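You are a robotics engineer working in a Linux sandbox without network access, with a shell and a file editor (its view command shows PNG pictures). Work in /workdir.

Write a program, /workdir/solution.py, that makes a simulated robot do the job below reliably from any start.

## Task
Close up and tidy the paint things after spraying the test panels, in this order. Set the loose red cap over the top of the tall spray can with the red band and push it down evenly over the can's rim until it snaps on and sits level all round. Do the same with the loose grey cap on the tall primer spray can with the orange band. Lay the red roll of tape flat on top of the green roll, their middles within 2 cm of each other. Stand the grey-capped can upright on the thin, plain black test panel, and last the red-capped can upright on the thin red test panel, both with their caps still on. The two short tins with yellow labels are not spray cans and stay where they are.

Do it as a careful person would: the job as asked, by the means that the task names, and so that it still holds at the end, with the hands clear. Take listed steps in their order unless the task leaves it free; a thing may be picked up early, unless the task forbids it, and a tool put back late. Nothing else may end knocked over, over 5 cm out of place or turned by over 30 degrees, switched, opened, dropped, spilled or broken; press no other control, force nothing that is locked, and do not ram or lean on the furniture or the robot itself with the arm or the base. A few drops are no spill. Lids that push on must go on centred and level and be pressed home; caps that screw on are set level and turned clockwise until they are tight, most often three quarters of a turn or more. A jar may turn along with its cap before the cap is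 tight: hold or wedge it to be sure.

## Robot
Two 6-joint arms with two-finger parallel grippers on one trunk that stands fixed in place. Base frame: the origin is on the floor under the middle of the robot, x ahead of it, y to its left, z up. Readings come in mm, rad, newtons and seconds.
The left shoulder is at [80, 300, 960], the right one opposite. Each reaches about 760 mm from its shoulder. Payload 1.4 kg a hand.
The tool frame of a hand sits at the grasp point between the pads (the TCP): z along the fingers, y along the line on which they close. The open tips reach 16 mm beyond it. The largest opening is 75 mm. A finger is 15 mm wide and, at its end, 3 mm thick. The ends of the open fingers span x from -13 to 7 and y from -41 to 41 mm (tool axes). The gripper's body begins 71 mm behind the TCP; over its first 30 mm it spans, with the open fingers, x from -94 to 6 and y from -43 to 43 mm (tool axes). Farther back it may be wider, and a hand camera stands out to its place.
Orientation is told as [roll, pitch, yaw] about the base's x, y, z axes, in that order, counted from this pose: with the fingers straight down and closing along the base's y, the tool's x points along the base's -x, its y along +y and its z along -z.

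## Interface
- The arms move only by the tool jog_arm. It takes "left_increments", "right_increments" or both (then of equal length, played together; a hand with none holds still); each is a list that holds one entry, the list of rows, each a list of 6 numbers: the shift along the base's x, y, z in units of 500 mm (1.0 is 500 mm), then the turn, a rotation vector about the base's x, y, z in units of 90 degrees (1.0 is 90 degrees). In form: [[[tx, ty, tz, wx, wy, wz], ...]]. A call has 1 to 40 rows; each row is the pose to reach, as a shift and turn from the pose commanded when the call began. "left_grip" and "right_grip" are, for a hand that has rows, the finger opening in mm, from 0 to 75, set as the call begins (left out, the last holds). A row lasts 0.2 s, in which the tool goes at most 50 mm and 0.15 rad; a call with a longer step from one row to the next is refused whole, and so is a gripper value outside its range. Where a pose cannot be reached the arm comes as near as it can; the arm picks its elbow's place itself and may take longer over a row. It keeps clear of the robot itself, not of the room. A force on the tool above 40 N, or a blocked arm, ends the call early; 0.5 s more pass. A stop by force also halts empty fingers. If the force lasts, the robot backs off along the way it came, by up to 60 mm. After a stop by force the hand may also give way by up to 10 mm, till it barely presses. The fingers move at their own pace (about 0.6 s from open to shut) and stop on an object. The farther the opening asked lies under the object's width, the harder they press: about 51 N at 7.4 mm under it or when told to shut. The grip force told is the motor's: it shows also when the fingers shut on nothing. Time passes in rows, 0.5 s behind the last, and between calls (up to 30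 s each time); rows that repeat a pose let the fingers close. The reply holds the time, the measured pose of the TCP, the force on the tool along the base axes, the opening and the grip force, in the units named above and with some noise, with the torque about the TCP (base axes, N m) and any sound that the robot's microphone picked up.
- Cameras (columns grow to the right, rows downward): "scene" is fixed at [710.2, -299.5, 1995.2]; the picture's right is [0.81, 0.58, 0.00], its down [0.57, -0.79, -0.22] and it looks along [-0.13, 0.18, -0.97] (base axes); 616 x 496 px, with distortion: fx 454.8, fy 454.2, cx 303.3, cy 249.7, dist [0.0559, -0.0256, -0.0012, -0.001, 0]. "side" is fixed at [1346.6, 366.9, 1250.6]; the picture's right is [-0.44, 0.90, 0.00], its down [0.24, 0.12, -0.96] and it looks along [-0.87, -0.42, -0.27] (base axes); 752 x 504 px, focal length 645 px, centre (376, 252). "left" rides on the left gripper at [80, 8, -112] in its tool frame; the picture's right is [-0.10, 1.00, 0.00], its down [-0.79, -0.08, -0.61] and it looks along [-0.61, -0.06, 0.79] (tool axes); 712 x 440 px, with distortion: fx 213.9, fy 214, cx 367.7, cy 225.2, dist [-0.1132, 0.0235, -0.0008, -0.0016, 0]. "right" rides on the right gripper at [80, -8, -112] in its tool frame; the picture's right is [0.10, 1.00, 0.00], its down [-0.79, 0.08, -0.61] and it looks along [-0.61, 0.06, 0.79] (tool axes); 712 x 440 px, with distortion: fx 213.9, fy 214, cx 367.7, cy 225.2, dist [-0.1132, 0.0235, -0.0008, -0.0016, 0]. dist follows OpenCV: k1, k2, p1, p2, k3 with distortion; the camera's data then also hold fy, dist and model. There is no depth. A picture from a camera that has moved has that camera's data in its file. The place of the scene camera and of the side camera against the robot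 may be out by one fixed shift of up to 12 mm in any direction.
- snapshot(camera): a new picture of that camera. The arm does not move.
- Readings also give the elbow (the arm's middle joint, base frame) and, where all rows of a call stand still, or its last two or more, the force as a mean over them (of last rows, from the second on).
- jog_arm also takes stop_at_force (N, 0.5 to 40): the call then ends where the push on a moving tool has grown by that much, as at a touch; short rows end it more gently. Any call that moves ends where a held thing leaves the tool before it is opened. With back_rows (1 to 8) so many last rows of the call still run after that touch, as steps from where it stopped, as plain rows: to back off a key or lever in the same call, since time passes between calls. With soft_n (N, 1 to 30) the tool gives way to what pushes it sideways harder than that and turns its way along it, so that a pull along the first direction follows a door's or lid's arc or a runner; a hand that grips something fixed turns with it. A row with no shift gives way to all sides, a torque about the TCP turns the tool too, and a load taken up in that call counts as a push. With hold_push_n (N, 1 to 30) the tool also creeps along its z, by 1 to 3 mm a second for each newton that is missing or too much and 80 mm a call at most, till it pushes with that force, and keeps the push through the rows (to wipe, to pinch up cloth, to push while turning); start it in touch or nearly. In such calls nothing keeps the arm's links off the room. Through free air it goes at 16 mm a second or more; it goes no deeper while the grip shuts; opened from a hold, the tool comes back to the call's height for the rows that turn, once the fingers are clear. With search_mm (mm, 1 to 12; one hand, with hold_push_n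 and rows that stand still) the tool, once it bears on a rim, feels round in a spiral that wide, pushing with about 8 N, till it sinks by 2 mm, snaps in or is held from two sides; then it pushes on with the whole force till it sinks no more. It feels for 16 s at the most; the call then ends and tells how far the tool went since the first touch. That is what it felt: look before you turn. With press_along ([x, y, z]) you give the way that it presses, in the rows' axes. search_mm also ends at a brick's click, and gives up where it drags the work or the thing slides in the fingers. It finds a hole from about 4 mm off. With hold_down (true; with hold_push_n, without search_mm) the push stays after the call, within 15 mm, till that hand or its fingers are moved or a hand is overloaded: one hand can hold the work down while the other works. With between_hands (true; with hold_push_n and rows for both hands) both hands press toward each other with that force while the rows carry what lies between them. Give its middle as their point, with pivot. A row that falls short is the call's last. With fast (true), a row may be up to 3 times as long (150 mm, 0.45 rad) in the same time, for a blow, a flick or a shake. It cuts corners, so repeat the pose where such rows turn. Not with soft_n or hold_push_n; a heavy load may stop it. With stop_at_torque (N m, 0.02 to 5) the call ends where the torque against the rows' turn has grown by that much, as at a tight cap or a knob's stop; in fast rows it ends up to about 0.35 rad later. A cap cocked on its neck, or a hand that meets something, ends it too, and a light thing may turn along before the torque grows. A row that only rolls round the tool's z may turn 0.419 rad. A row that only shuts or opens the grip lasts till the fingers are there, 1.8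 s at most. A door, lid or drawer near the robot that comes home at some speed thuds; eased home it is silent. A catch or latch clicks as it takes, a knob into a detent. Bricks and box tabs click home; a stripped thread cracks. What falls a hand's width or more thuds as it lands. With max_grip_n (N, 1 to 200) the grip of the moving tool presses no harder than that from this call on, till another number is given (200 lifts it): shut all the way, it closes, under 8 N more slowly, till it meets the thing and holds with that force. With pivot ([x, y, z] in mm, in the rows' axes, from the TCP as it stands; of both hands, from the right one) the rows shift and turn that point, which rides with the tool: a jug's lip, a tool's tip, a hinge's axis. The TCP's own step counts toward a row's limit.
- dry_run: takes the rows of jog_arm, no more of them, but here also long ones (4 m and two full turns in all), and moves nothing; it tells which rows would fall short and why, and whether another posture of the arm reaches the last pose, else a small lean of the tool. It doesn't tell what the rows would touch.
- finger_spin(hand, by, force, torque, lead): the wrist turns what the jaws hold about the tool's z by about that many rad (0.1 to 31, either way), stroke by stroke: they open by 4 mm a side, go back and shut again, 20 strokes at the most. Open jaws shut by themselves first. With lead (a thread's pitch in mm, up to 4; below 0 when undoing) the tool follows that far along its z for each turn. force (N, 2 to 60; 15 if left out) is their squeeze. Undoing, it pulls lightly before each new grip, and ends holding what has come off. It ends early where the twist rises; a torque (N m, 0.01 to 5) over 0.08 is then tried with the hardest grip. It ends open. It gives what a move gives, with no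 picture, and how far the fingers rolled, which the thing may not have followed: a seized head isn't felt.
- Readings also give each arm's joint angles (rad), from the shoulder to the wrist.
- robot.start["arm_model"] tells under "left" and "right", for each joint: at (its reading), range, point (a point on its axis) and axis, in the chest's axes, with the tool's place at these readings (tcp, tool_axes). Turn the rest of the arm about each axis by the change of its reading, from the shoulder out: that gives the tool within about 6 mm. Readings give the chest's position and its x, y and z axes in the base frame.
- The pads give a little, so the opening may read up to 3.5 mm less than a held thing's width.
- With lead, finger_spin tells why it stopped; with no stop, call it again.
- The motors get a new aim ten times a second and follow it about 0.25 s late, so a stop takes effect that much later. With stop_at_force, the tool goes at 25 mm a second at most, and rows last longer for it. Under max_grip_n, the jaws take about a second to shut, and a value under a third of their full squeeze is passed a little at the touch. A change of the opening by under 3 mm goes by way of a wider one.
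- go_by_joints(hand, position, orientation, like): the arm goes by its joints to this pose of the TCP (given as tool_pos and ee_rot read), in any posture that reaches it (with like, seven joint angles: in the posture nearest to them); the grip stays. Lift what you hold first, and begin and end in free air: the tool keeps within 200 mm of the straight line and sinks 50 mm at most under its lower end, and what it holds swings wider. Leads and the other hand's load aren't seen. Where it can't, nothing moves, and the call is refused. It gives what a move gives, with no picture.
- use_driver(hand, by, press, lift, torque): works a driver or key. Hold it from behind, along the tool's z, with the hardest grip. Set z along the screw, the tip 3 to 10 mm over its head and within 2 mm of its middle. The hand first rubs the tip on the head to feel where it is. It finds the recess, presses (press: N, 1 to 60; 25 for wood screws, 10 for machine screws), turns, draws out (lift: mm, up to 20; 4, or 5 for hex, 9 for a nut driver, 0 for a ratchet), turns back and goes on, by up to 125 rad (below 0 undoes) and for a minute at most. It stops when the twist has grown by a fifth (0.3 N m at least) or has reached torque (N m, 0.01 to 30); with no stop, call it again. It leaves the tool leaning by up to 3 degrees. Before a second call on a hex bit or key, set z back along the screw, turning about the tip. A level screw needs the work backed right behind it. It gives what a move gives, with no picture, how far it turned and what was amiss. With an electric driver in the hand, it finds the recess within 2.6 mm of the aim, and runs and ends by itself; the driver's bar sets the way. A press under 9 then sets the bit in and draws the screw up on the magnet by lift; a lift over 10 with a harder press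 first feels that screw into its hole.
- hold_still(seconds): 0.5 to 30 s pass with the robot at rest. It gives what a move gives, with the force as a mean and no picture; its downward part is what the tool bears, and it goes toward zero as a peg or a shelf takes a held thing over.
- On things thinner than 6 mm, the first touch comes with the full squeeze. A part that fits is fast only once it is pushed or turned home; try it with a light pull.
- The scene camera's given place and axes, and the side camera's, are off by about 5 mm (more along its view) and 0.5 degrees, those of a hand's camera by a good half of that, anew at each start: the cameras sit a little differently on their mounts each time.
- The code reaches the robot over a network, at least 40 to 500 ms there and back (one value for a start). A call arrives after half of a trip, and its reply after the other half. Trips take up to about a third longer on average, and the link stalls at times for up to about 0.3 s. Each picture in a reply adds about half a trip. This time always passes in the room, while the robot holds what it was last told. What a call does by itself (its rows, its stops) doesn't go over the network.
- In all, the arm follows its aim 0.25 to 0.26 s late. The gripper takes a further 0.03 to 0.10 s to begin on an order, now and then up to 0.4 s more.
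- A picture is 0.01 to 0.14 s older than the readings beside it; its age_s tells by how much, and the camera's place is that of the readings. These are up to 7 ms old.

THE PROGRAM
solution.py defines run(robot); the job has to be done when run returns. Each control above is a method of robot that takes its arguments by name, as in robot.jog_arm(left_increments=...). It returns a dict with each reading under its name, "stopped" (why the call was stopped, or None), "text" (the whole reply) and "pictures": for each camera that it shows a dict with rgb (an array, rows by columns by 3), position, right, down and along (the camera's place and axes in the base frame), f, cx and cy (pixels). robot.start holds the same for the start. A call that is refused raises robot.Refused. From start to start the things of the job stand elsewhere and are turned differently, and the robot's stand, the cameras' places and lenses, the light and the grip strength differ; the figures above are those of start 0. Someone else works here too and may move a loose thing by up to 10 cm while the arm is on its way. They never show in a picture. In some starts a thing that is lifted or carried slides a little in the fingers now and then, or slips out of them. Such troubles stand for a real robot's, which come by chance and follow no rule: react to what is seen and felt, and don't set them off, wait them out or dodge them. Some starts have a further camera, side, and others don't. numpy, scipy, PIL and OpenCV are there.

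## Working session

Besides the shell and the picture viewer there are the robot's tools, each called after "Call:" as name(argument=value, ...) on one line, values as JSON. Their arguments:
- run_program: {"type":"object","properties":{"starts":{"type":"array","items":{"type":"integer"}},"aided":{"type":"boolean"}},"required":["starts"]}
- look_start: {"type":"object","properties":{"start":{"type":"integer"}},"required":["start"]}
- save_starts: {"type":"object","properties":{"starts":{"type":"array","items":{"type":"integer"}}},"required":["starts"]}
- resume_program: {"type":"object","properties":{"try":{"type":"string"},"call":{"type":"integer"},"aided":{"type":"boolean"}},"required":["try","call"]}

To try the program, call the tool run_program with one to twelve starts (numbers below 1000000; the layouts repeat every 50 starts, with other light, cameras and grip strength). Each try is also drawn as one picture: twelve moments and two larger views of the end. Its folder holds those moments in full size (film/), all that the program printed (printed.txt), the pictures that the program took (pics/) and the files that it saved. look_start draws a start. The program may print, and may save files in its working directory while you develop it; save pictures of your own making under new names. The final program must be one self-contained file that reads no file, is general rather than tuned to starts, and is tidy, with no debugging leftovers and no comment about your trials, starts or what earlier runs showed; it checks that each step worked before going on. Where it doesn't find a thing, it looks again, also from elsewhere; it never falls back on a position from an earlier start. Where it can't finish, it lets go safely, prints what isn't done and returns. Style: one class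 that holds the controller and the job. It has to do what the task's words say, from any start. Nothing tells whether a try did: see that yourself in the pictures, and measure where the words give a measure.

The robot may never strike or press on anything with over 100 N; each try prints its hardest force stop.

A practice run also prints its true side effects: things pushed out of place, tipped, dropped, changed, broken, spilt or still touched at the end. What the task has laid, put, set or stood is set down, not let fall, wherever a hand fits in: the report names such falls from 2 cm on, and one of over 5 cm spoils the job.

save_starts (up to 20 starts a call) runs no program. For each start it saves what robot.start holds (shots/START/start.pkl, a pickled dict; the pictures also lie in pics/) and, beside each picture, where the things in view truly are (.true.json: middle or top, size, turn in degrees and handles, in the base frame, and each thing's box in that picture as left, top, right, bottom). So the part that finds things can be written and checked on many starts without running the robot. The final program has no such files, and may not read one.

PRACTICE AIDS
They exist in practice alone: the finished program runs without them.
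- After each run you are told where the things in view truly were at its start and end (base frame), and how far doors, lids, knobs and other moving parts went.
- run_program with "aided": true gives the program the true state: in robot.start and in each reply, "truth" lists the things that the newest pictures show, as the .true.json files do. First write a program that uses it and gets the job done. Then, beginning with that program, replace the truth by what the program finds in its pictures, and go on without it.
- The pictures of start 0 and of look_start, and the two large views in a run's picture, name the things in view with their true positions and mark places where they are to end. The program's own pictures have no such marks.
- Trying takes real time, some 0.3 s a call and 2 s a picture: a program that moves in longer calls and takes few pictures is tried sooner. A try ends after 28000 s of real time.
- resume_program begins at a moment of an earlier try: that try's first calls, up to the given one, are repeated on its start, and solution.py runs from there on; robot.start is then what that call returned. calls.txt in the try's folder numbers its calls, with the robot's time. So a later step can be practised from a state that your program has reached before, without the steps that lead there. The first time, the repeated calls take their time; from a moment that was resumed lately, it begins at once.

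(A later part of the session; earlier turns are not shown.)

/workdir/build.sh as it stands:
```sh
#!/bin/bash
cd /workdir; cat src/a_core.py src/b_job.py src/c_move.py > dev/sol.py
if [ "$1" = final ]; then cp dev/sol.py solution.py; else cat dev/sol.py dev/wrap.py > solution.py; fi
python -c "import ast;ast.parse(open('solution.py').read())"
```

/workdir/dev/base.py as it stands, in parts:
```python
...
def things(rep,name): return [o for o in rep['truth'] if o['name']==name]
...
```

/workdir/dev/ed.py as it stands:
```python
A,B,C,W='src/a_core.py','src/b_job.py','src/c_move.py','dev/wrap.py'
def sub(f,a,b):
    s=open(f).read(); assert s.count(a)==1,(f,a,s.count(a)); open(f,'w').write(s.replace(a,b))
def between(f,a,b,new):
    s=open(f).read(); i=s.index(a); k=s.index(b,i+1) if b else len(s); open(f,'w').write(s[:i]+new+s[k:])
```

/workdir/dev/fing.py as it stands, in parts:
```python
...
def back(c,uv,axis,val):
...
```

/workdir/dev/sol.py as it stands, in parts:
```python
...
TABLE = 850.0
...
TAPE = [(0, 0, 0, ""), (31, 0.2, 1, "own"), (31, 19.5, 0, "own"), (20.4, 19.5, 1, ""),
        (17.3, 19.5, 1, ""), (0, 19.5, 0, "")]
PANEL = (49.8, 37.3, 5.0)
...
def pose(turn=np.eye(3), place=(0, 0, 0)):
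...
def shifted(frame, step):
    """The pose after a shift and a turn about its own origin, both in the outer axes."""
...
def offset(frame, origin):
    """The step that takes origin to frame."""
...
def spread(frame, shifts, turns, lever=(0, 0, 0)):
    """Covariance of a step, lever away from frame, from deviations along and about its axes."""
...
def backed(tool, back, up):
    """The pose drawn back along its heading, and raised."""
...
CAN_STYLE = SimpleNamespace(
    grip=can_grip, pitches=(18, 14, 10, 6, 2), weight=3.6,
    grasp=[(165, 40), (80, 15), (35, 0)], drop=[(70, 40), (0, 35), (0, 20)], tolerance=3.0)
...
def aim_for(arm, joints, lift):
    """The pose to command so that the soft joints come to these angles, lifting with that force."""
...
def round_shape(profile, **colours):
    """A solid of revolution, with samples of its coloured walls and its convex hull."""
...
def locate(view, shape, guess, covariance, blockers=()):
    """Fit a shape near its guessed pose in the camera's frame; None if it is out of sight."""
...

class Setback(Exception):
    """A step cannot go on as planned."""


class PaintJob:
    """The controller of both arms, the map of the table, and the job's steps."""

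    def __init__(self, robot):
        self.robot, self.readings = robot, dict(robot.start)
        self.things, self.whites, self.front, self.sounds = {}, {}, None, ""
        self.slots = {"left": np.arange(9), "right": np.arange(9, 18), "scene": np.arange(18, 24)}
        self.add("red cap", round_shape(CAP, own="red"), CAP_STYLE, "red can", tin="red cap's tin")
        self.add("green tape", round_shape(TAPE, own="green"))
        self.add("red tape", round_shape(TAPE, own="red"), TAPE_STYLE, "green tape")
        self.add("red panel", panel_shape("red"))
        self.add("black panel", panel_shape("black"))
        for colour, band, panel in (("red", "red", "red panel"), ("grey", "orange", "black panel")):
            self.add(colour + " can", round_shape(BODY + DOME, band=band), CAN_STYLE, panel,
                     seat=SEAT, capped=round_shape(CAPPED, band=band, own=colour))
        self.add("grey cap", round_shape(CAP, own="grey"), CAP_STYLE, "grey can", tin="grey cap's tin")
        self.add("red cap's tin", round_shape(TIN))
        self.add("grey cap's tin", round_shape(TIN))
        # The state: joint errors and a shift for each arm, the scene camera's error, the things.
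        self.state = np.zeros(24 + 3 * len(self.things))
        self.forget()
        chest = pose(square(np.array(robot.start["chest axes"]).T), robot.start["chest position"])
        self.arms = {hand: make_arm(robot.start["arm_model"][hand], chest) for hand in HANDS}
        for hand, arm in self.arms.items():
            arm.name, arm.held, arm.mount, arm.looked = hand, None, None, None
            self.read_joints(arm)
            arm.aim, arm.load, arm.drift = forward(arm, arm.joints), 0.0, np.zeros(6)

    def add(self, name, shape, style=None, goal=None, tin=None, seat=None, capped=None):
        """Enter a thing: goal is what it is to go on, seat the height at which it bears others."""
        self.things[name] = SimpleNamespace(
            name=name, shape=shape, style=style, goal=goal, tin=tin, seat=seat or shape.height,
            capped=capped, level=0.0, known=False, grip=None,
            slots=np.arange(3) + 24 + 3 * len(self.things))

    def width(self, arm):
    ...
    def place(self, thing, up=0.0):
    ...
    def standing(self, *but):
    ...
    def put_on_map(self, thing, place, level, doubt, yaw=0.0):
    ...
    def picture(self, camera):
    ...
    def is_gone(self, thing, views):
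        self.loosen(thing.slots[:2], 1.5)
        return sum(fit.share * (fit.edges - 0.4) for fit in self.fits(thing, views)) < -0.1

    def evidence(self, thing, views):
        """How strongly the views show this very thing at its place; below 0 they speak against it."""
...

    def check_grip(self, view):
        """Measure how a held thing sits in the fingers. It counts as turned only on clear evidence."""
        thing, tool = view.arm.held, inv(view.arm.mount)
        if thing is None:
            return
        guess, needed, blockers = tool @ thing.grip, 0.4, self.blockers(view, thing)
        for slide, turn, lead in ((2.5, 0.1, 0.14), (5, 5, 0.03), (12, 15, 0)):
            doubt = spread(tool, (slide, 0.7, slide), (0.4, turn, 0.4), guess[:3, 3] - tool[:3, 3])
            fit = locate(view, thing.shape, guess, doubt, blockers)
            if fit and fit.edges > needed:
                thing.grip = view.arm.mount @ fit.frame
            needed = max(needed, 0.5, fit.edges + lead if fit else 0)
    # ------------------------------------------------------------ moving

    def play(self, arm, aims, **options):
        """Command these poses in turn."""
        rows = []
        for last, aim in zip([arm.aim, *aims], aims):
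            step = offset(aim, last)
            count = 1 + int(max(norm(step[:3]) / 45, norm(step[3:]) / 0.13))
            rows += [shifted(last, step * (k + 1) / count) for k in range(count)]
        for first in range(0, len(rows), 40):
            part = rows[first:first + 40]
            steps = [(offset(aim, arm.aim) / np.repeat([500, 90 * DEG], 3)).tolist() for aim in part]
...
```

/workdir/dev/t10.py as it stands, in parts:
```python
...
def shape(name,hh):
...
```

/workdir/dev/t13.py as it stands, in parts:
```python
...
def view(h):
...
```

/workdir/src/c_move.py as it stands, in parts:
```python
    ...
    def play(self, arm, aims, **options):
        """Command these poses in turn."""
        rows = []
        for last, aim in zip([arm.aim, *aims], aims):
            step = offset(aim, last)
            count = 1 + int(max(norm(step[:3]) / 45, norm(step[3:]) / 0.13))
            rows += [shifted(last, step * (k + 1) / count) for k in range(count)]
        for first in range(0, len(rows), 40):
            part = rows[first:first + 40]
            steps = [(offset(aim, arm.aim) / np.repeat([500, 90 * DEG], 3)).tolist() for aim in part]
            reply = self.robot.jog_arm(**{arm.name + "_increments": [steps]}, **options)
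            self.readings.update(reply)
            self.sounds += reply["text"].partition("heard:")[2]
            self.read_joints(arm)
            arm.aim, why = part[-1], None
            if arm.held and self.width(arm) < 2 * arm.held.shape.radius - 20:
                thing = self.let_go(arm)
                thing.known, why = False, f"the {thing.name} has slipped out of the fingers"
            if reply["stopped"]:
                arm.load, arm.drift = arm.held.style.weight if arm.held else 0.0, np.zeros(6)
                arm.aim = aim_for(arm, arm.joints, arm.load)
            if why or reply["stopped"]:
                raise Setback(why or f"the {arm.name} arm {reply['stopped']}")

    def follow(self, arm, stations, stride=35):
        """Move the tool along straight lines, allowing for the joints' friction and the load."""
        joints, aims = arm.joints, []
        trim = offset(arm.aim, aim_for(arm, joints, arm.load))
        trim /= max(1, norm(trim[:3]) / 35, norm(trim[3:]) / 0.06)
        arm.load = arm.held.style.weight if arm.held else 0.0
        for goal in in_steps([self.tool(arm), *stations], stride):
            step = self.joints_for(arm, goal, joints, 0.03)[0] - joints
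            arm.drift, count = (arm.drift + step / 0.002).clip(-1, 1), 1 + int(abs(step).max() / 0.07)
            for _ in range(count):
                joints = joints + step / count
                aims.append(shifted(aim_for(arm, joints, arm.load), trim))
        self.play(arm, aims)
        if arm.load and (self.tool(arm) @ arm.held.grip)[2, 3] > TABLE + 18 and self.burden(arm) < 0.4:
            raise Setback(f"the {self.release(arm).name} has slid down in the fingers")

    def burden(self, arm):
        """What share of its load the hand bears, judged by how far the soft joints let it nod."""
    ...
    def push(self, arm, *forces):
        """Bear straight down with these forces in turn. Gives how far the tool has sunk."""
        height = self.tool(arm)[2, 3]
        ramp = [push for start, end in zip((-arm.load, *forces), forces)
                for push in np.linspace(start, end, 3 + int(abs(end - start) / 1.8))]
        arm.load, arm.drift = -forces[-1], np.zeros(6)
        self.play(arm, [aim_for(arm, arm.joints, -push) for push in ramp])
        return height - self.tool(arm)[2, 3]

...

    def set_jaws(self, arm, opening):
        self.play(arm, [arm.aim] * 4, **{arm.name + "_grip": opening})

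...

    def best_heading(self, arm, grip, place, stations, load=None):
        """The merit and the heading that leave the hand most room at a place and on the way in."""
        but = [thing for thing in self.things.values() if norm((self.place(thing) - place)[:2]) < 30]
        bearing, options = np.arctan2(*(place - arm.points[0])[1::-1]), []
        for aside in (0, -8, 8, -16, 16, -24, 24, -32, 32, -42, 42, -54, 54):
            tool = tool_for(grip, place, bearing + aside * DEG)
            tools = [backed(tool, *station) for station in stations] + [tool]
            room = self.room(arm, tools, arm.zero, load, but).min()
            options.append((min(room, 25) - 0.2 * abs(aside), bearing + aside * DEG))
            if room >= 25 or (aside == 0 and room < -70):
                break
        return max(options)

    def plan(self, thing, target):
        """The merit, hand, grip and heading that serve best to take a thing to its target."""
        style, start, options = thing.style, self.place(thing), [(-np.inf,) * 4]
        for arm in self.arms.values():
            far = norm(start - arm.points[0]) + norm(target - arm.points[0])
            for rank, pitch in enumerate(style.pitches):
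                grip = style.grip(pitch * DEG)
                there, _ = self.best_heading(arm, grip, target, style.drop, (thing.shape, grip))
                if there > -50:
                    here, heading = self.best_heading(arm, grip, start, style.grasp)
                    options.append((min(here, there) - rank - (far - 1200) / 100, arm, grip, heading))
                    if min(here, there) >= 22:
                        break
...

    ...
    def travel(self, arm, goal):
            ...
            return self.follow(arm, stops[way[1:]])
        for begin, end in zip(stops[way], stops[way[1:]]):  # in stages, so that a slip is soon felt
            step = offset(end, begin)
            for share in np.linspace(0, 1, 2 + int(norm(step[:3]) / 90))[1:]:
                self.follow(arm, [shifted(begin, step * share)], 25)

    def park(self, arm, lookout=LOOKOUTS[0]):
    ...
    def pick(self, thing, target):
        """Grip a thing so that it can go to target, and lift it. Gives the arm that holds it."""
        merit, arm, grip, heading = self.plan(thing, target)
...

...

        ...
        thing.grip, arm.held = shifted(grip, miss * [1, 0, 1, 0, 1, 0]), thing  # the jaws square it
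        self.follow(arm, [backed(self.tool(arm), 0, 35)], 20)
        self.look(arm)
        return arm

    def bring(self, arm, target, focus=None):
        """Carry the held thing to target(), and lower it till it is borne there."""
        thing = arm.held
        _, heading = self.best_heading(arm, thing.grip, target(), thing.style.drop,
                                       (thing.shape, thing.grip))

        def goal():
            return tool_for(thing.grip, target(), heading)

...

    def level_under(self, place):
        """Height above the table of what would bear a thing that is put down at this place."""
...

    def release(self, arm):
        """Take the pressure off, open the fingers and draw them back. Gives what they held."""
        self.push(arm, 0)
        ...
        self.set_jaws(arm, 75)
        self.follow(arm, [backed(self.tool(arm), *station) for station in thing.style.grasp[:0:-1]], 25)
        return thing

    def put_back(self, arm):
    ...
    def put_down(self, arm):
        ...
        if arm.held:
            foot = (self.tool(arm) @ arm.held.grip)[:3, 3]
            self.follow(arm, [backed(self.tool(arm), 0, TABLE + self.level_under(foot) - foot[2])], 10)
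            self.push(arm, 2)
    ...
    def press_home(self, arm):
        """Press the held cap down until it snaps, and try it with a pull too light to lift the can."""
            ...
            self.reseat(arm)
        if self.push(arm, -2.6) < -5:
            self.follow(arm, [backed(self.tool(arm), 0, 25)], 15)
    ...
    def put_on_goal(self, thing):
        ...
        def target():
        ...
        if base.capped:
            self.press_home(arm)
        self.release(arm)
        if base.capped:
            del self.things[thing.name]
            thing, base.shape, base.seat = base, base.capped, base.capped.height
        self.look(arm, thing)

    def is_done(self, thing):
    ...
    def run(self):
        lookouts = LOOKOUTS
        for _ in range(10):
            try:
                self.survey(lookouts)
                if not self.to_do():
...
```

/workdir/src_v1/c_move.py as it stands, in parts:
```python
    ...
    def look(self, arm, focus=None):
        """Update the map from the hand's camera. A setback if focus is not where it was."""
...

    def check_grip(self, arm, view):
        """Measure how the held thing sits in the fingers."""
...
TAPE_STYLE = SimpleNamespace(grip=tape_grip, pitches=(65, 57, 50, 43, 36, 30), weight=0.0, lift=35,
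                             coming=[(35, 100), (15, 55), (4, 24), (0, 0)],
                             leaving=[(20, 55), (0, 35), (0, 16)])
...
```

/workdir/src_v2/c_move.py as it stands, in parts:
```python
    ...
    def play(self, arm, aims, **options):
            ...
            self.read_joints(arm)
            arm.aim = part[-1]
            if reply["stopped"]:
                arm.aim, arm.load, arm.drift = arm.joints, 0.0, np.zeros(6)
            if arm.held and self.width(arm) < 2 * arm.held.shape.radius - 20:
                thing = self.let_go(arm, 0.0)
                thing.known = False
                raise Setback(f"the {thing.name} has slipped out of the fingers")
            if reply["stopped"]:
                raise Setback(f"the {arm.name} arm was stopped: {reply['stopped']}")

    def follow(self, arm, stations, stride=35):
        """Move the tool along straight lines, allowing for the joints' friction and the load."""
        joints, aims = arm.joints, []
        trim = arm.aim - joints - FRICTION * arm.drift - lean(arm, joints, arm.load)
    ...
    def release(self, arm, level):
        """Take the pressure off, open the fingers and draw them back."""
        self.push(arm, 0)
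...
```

```bash
cd /workdir && cp -r src src_v3 && PYTHONPATH=dev python - <<'E'
from ed import *
sub(A,"weight=3.6,","weight=4.1,")
sub(B,'''class Setback(Exception):
    """A step cannot go on as planned."""
''','''class Setback(Exception):
    """A step cannot go on as planned."""


class Stop(Setback):
    """The robot has ended a move early."""
''')
sub(B,'''self.add("red tape", round_shape(TAPE, own="red"), TAPE_STYLE, "green tape")''',
'''self.add("red tape", round_shape(TAPE, own="red"), TAPE_STYLE, "green tape", tint=0.7)''')
sub(B,'''    def add(self, name, shape, style=None, goal=None, tin=None, seat=None, capped=None):
        """Enter a thing: goal is what it is to go on, seat the height at which it bears others."""
        self.things[name] = SimpleNamespace(
            name=name, shape=shape, style=style, goal=goal, tin=tin, seat=seat or shape.height,
            capped=capped, level=0.0, known=False, grip=None,
''','''    def add(self, name, shape, style=None, goal=None, tin=None, seat=None, capped=None, tint=-1):
        """Enter a thing: goal is what it is to go on, seat the height at which it bears others,
        tint how well its colour must match where its outline could be another thing's."""
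        self.things[name] = SimpleNamespace(
            name=name, shape=shape, style=style, goal=goal, tin=tin, seat=seat or shape.height,
            capped=capped, tint=tint, level=0.0, known=False, grip=None,
''')
sub(B,'''        return sum(fit.share * (fit.edges - 0.4) for fit in self.fits(thing, views)) < -0.1
''','''        return sum(fit.share * min(fit.edges - 0.4, fit.colour - thing.tint)
                   for fit in self.fits(thing, views)) < -0.1
''')
between(B,"    def check_grip(",None,'''    def check_grip(self, view):
        """Measure how a held thing sits in the fingers. It counts as moved only on clear evidence."""
        thing, tool = view.arm.held, inv(view.arm.mount)
        if thing is None:
            return
        blockers = self.blockers(view, thing)

        def attempt(guess, slide, turn):
            doubt = spread(tool, (slide, 0.7, slide), (0.4, turn, 0.4), guess[:3, 3] - tool[:3, 3])
            return locate(view, thing.shape, guess, doubt, blockers)

        guess, needed = tool @ thing.grip, 0.4
        if thing.style.weight:  # a heavy thing may have slid a long way down
            fits = [(attempt(guess @ pose(place=(0, 0, -drop)), 3, 1), drop) for drop in range(0, 81, 10)]
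            fit, drop = max(fits, key=lambda pair: pair[0].score - 0.05 * (pair[1] > 0) if pair[0] else -1)
            guess = guess @ pose(place=(0, 0, (inv(guess) @ fit.frame)[2, 3] if drop else 0))
        for slide, turn, lead in ((2.5, 0.1, 0.14), (5, 5, 0.03), (12, 15, 0)):
            fit = attempt(guess, slide, turn)
            if fit and fit.edges > needed:
                thing.grip = view.arm.mount @ fit.frame
            needed = max(needed, 0.5, fit.edges + lead if fit else 0)

''')
between(C,"            arm.aim, why = part[-1], None","    def follow(",'''            arm.aim = part[-1]
            lost = arm.held if arm.held and self.width(arm) < 2 * arm.held.shape.radius - 20 else None
            if lost:
                self.let_go(arm).known, arm.load = False, 0.0
            if reply["stopped"]:
                arm.drift = np.zeros(6)
                arm.aim = aim_for(arm, arm.joints, arm.load)
            if lost:
                raise Setback(f"the {lost.name} has slipped out of the fingers")
            if reply["stopped"]:
                raise Stop(f"the {arm.name} arm {reply['stopped']}")

''')
sub(C,'''        if arm.load and (self.tool(arm) @ arm.held.grip)[2, 3] > TABLE + 18 and self.burden(arm) < 0.4:
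            raise Setback(f"the {self.release(arm).name} has slid down in the fingers")
''','''        if arm.load and self.foot(arm)[2] > TABLE + 18 and self.burden(arm) < 0.7:
            thing = arm.held
            if self.level_under(self.foot(arm), thing.shape.radius) <= PANEL[2]:
                self.release(arm)
            raise Setback(f"the {thing.name} has slid down in the fingers")
''')
sub(C,'''        arm.load, arm.drift = -forces[-1], np.zeros(6)
        self.play(arm, [aim_for(arm, arm.joints, -push) for push in ramp])
''','''        arm.load, arm.drift = 0.0, np.zeros(6)
        with suppress(Stop):  # to be blocked is no mishap here
            self.play(arm, [aim_for(arm, arm.joints, -push) for push in ramp])
            arm.load = -forces[-1]
''')
sub(C,'''    def set_jaws(self, arm, opening):
        self.play(''','''    def set_jaws(self, arm, opening):
        self.play(''')
sub(C,'''    def best_heading(self, arm, grip, place, stations, load=None):
        """The merit and the heading that leave the hand most room at a place and on the way in."""
        but = [thing for thing in self.things.values() if norm((self.place(thing) - place)[:2]) < 30]
''','''    def best_heading(self, arm, thing, grip, place, loaded):
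        """The merit and the heading that leave the hand most room at a place and on the way in."""
        stations, load = (thing.style.drop, (thing.shape, grip)) if loaded else (thing.style.grasp, None)
        but = [other for other in self.things.values()
               if other is thing or norm((self.place(other) - place)[:2]) < 30]
''')
sub(C,"self.best_heading(arm, grip, target, style.drop, (thing.shape, grip))","self.best_heading(arm, thing, grip, target, True)")
sub(C,"self.best_heading(arm, grip, start, style.grasp)","self.best_heading(arm, thing, grip, start, False)")
sub(C,'''        for begin, end in zip(stops[way], stops[way[1:]]):  # in stages, so that a slip is soon felt
            step = offset(end, begin)
            for share in np.linspace(0, 1, 2 + int(norm(step[:3]) / 90))[1:]:
                self.follow(arm, [shifted(begin, step * share)], 25)
''','''        for begin, end in zip(stops[way], stops[way[1:]]):  # in stages, so that a slide is soon noticed
            step = offset(end, begin)
            for share in np.linspace(0, 1, 2 + int(norm(step[:3]) / 60))[1:]:
                self.follow(arm, [shifted(begin, step * share)], 25)
                self.check_grip(self.picture(arm.name))
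                if (inv(load[1]) @ arm.held.grip)[2, 3] < -10:
                    raise Setback(f"the {arm.held.name} has slid down in the fingers")
''')
sub(C,'''        """Grip a thing so that it can go to target, and lift it. Gives the arm that holds it."""''','''        """Grip a thing so that it can go to target. Gives the arm that holds it."""''')
sub(C,'''        self.follow(arm, [backed(self.tool(arm), 0, 35)], 20)
        self.look(arm)
        return arm
''','''        return arm

    def hoist(self, arm):
        """Raise the held thing clear of what it has stood on and of what is under it now."""
        thing, foot = arm.held, self.foot(arm)
        rise = TABLE + max(thing.level, self.level_under(foot, thing.shape.radius)) + 33 - foot[2]
        if rise > 12:
            self.follow(arm, [backed(self.tool(arm), 0, rise)], 20)
            self.look(arm)
''')
sub(C,'''        _, heading = self.best_heading(arm, thing.grip, target(), thing.style.drop,
                                       (thing.shape, thing.grip))
''','''        self.hoist(arm)
        _, heading = self.best_heading(arm, thing, thing.grip, target(), True)
''')
between(C,"    def level_under(","    def release(",'''    def foot(self, arm):
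        return (self.tool(arm) @ arm.held.grip)[:3, 3]

    def level_under(self, place, radius=0.0):
        """Height above the table of what would bear a thing that is put down at this place."""
        return max([0.0] + [thing.level + thing.seat for thing in self.standing()
                            if norm((self.place(thing) - place)[:2]) < thing.shape.radius + radius])

    def let_go(self, arm):
        thing, foot = arm.held, self.foot(arm)
        self.put_on_map(thing, foot, self.level_under(foot), 3)
        thing.grip = arm.held = None
        return thing

''')
sub(C,'''        """Take the pressure off, open the fingers and draw them back. Gives what they held."""''','''        """Take the pressure off, open the fingers and draw them back."""''')
sub(C,'''thing.style.grasp[:0:-1]], 25)
        return thing
''','''thing.style.grasp[:0:-1]], 25)
''')
sub(C,"            foot = (self.tool(arm) @ arm.held.grip)[:3, 3]\n            self.follow","            foot = self.foot(arm)\n            self.follow")
sub(C,"self.push(arm, -2.6) < -5","self.push(arm, -2.2) < -4.5")
sub(C,'''            self.press_home(arm)
        self.release(arm)
        if base.capped:
            del self.things[thing.name]
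            thing, base.shape, base.seat = base, base.capped, base.capped.height
        self.look(arm, thing)
''','''            self.press_home(arm)
            del self.things[thing.name]
            thing, base.shape, base.seat = base, base.capped, base.capped.height
        self.release(arm)
        self.look(arm, thing)
''')
sub(C,"for _ in range(10):\n            try:\n                self.survey","for _ in range(14):\n            try:\n                self.survey")
E
./build.sh; grep -n "hoist\|put_back" src/c_move.py; cat dev/t7.py | head -60
```

```text
248:    def hoist(self, arm):
259:        self.hoist(arm)
293:    def put_back(self, arm):
340:                self.put_back(other)
369:                    self.put_back(arm)
395:            for action in (self.put_back, self.put_down, self.park):
"""planner on the true layouts"""
import sys,pickle,json,time; sys.path[:0]=['dev','src']
from sol import *
from t1 import truth
np.set_printoptions(precision=0,suppress=True,linewidth=220)
def lay(s):
    st=pickle.load(open(f'shots/{s}/start.pkl','rb')); T=[]
    for c in('scene','side','left','right'):
        try: th=json.load(open(f'shots/{s}/pics/000_{c}.true.json'))['things']
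        except FileNotFoundError: continue
        T+=[o for o in th if not any(u['name']==o['name'] and norm(np.subtract(u['centre'],o['centre']))<5 for u in T)]
    return st,truth(T)
def mk(s):
    st,T=lay(s); j=PaintJob(SimpleNamespace(start=st))
    for t in j.things.values(): j.put_on_map(t,T[t.name.replace(" cap's","")]['centre'],72 if t.tin else 0,1); t.known=True
    j.front=T['red tin']['centre'][0]-195
    def follow(arm,stations,stride=0):
        for g in in_steps([j.tool(arm),*stations],40): arm.joints=j.joints_for(arm,g,arm.joints,.03)[0]
    j.follow=follow
    for a in j.arms.values(): j.park(a); a.mount=1
    return j
def job(s):
    out='%2d'%s; t0=time.process_time()
    try: j=mk(s)
    except KeyError as e: return out+str(e)
    for t in j.to_do():
        b=j.things[t.goal]; tg=j.place(b,b.seat)
        try:
            m,arm,g,h=j.plan(t,tg); out+=' | %s%3.0f p%2.0f'%(arm.name[0],m,-np.arcsin(inv(g)[2,2])/DEG)
            for o in j.arms.values():
                if o is not arm: j.park(o)
            G=tool_for(g,j.place(t),h); r=j.travel(arm,backed(G,*t.style.grasp[0])); out+=' %2.0f/%d/%d'%(r[0],len(r[1]),r[2])
            j.follow(arm,[G,backed(G,0,28)]); t.grip=g; arm.held=t; j.readings[arm.name+'_gripper_width']=64
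            h=j.best_heading(arm,g,tg,t.style.drop,(t.shape,g))[1]; G=tool_for(g,tg,h); r=j.travel(arm,backed(G,*t.style.drop[0]))
            F=np.array([(w@g)[:3,3] for w in r[1]]); out+=' %2.0f/%d/%d'%(r[0],len(r[1]),r[2])
            if t.capped: out+=' h%3.0f x%3.0f'%(F[:,2].max()-TABLE,F[:,0].min()-j.place(j.things["red cap's tin"])[0]+195)
            j.follow(arm,[G]); j.let_go(arm,b.level+b.seat); j.readings[arm.name+'_gripper_width']=75; j.follow(arm,[backed(G,*t.style.grasp[1])])
        except Setback as e: out+=' | NONE %s'%e; break
        if b.capped: del j.things[t.name]; b.shape=b.capped
    return out+' t%.0f'%(time.process_time()-t0)
if __name__=='__main__':
    from multiprocessing import Pool
    for o in Pool(2).imap(job,[int(a) for a in sys.argv[1:]] or range(40)): print(o)
```

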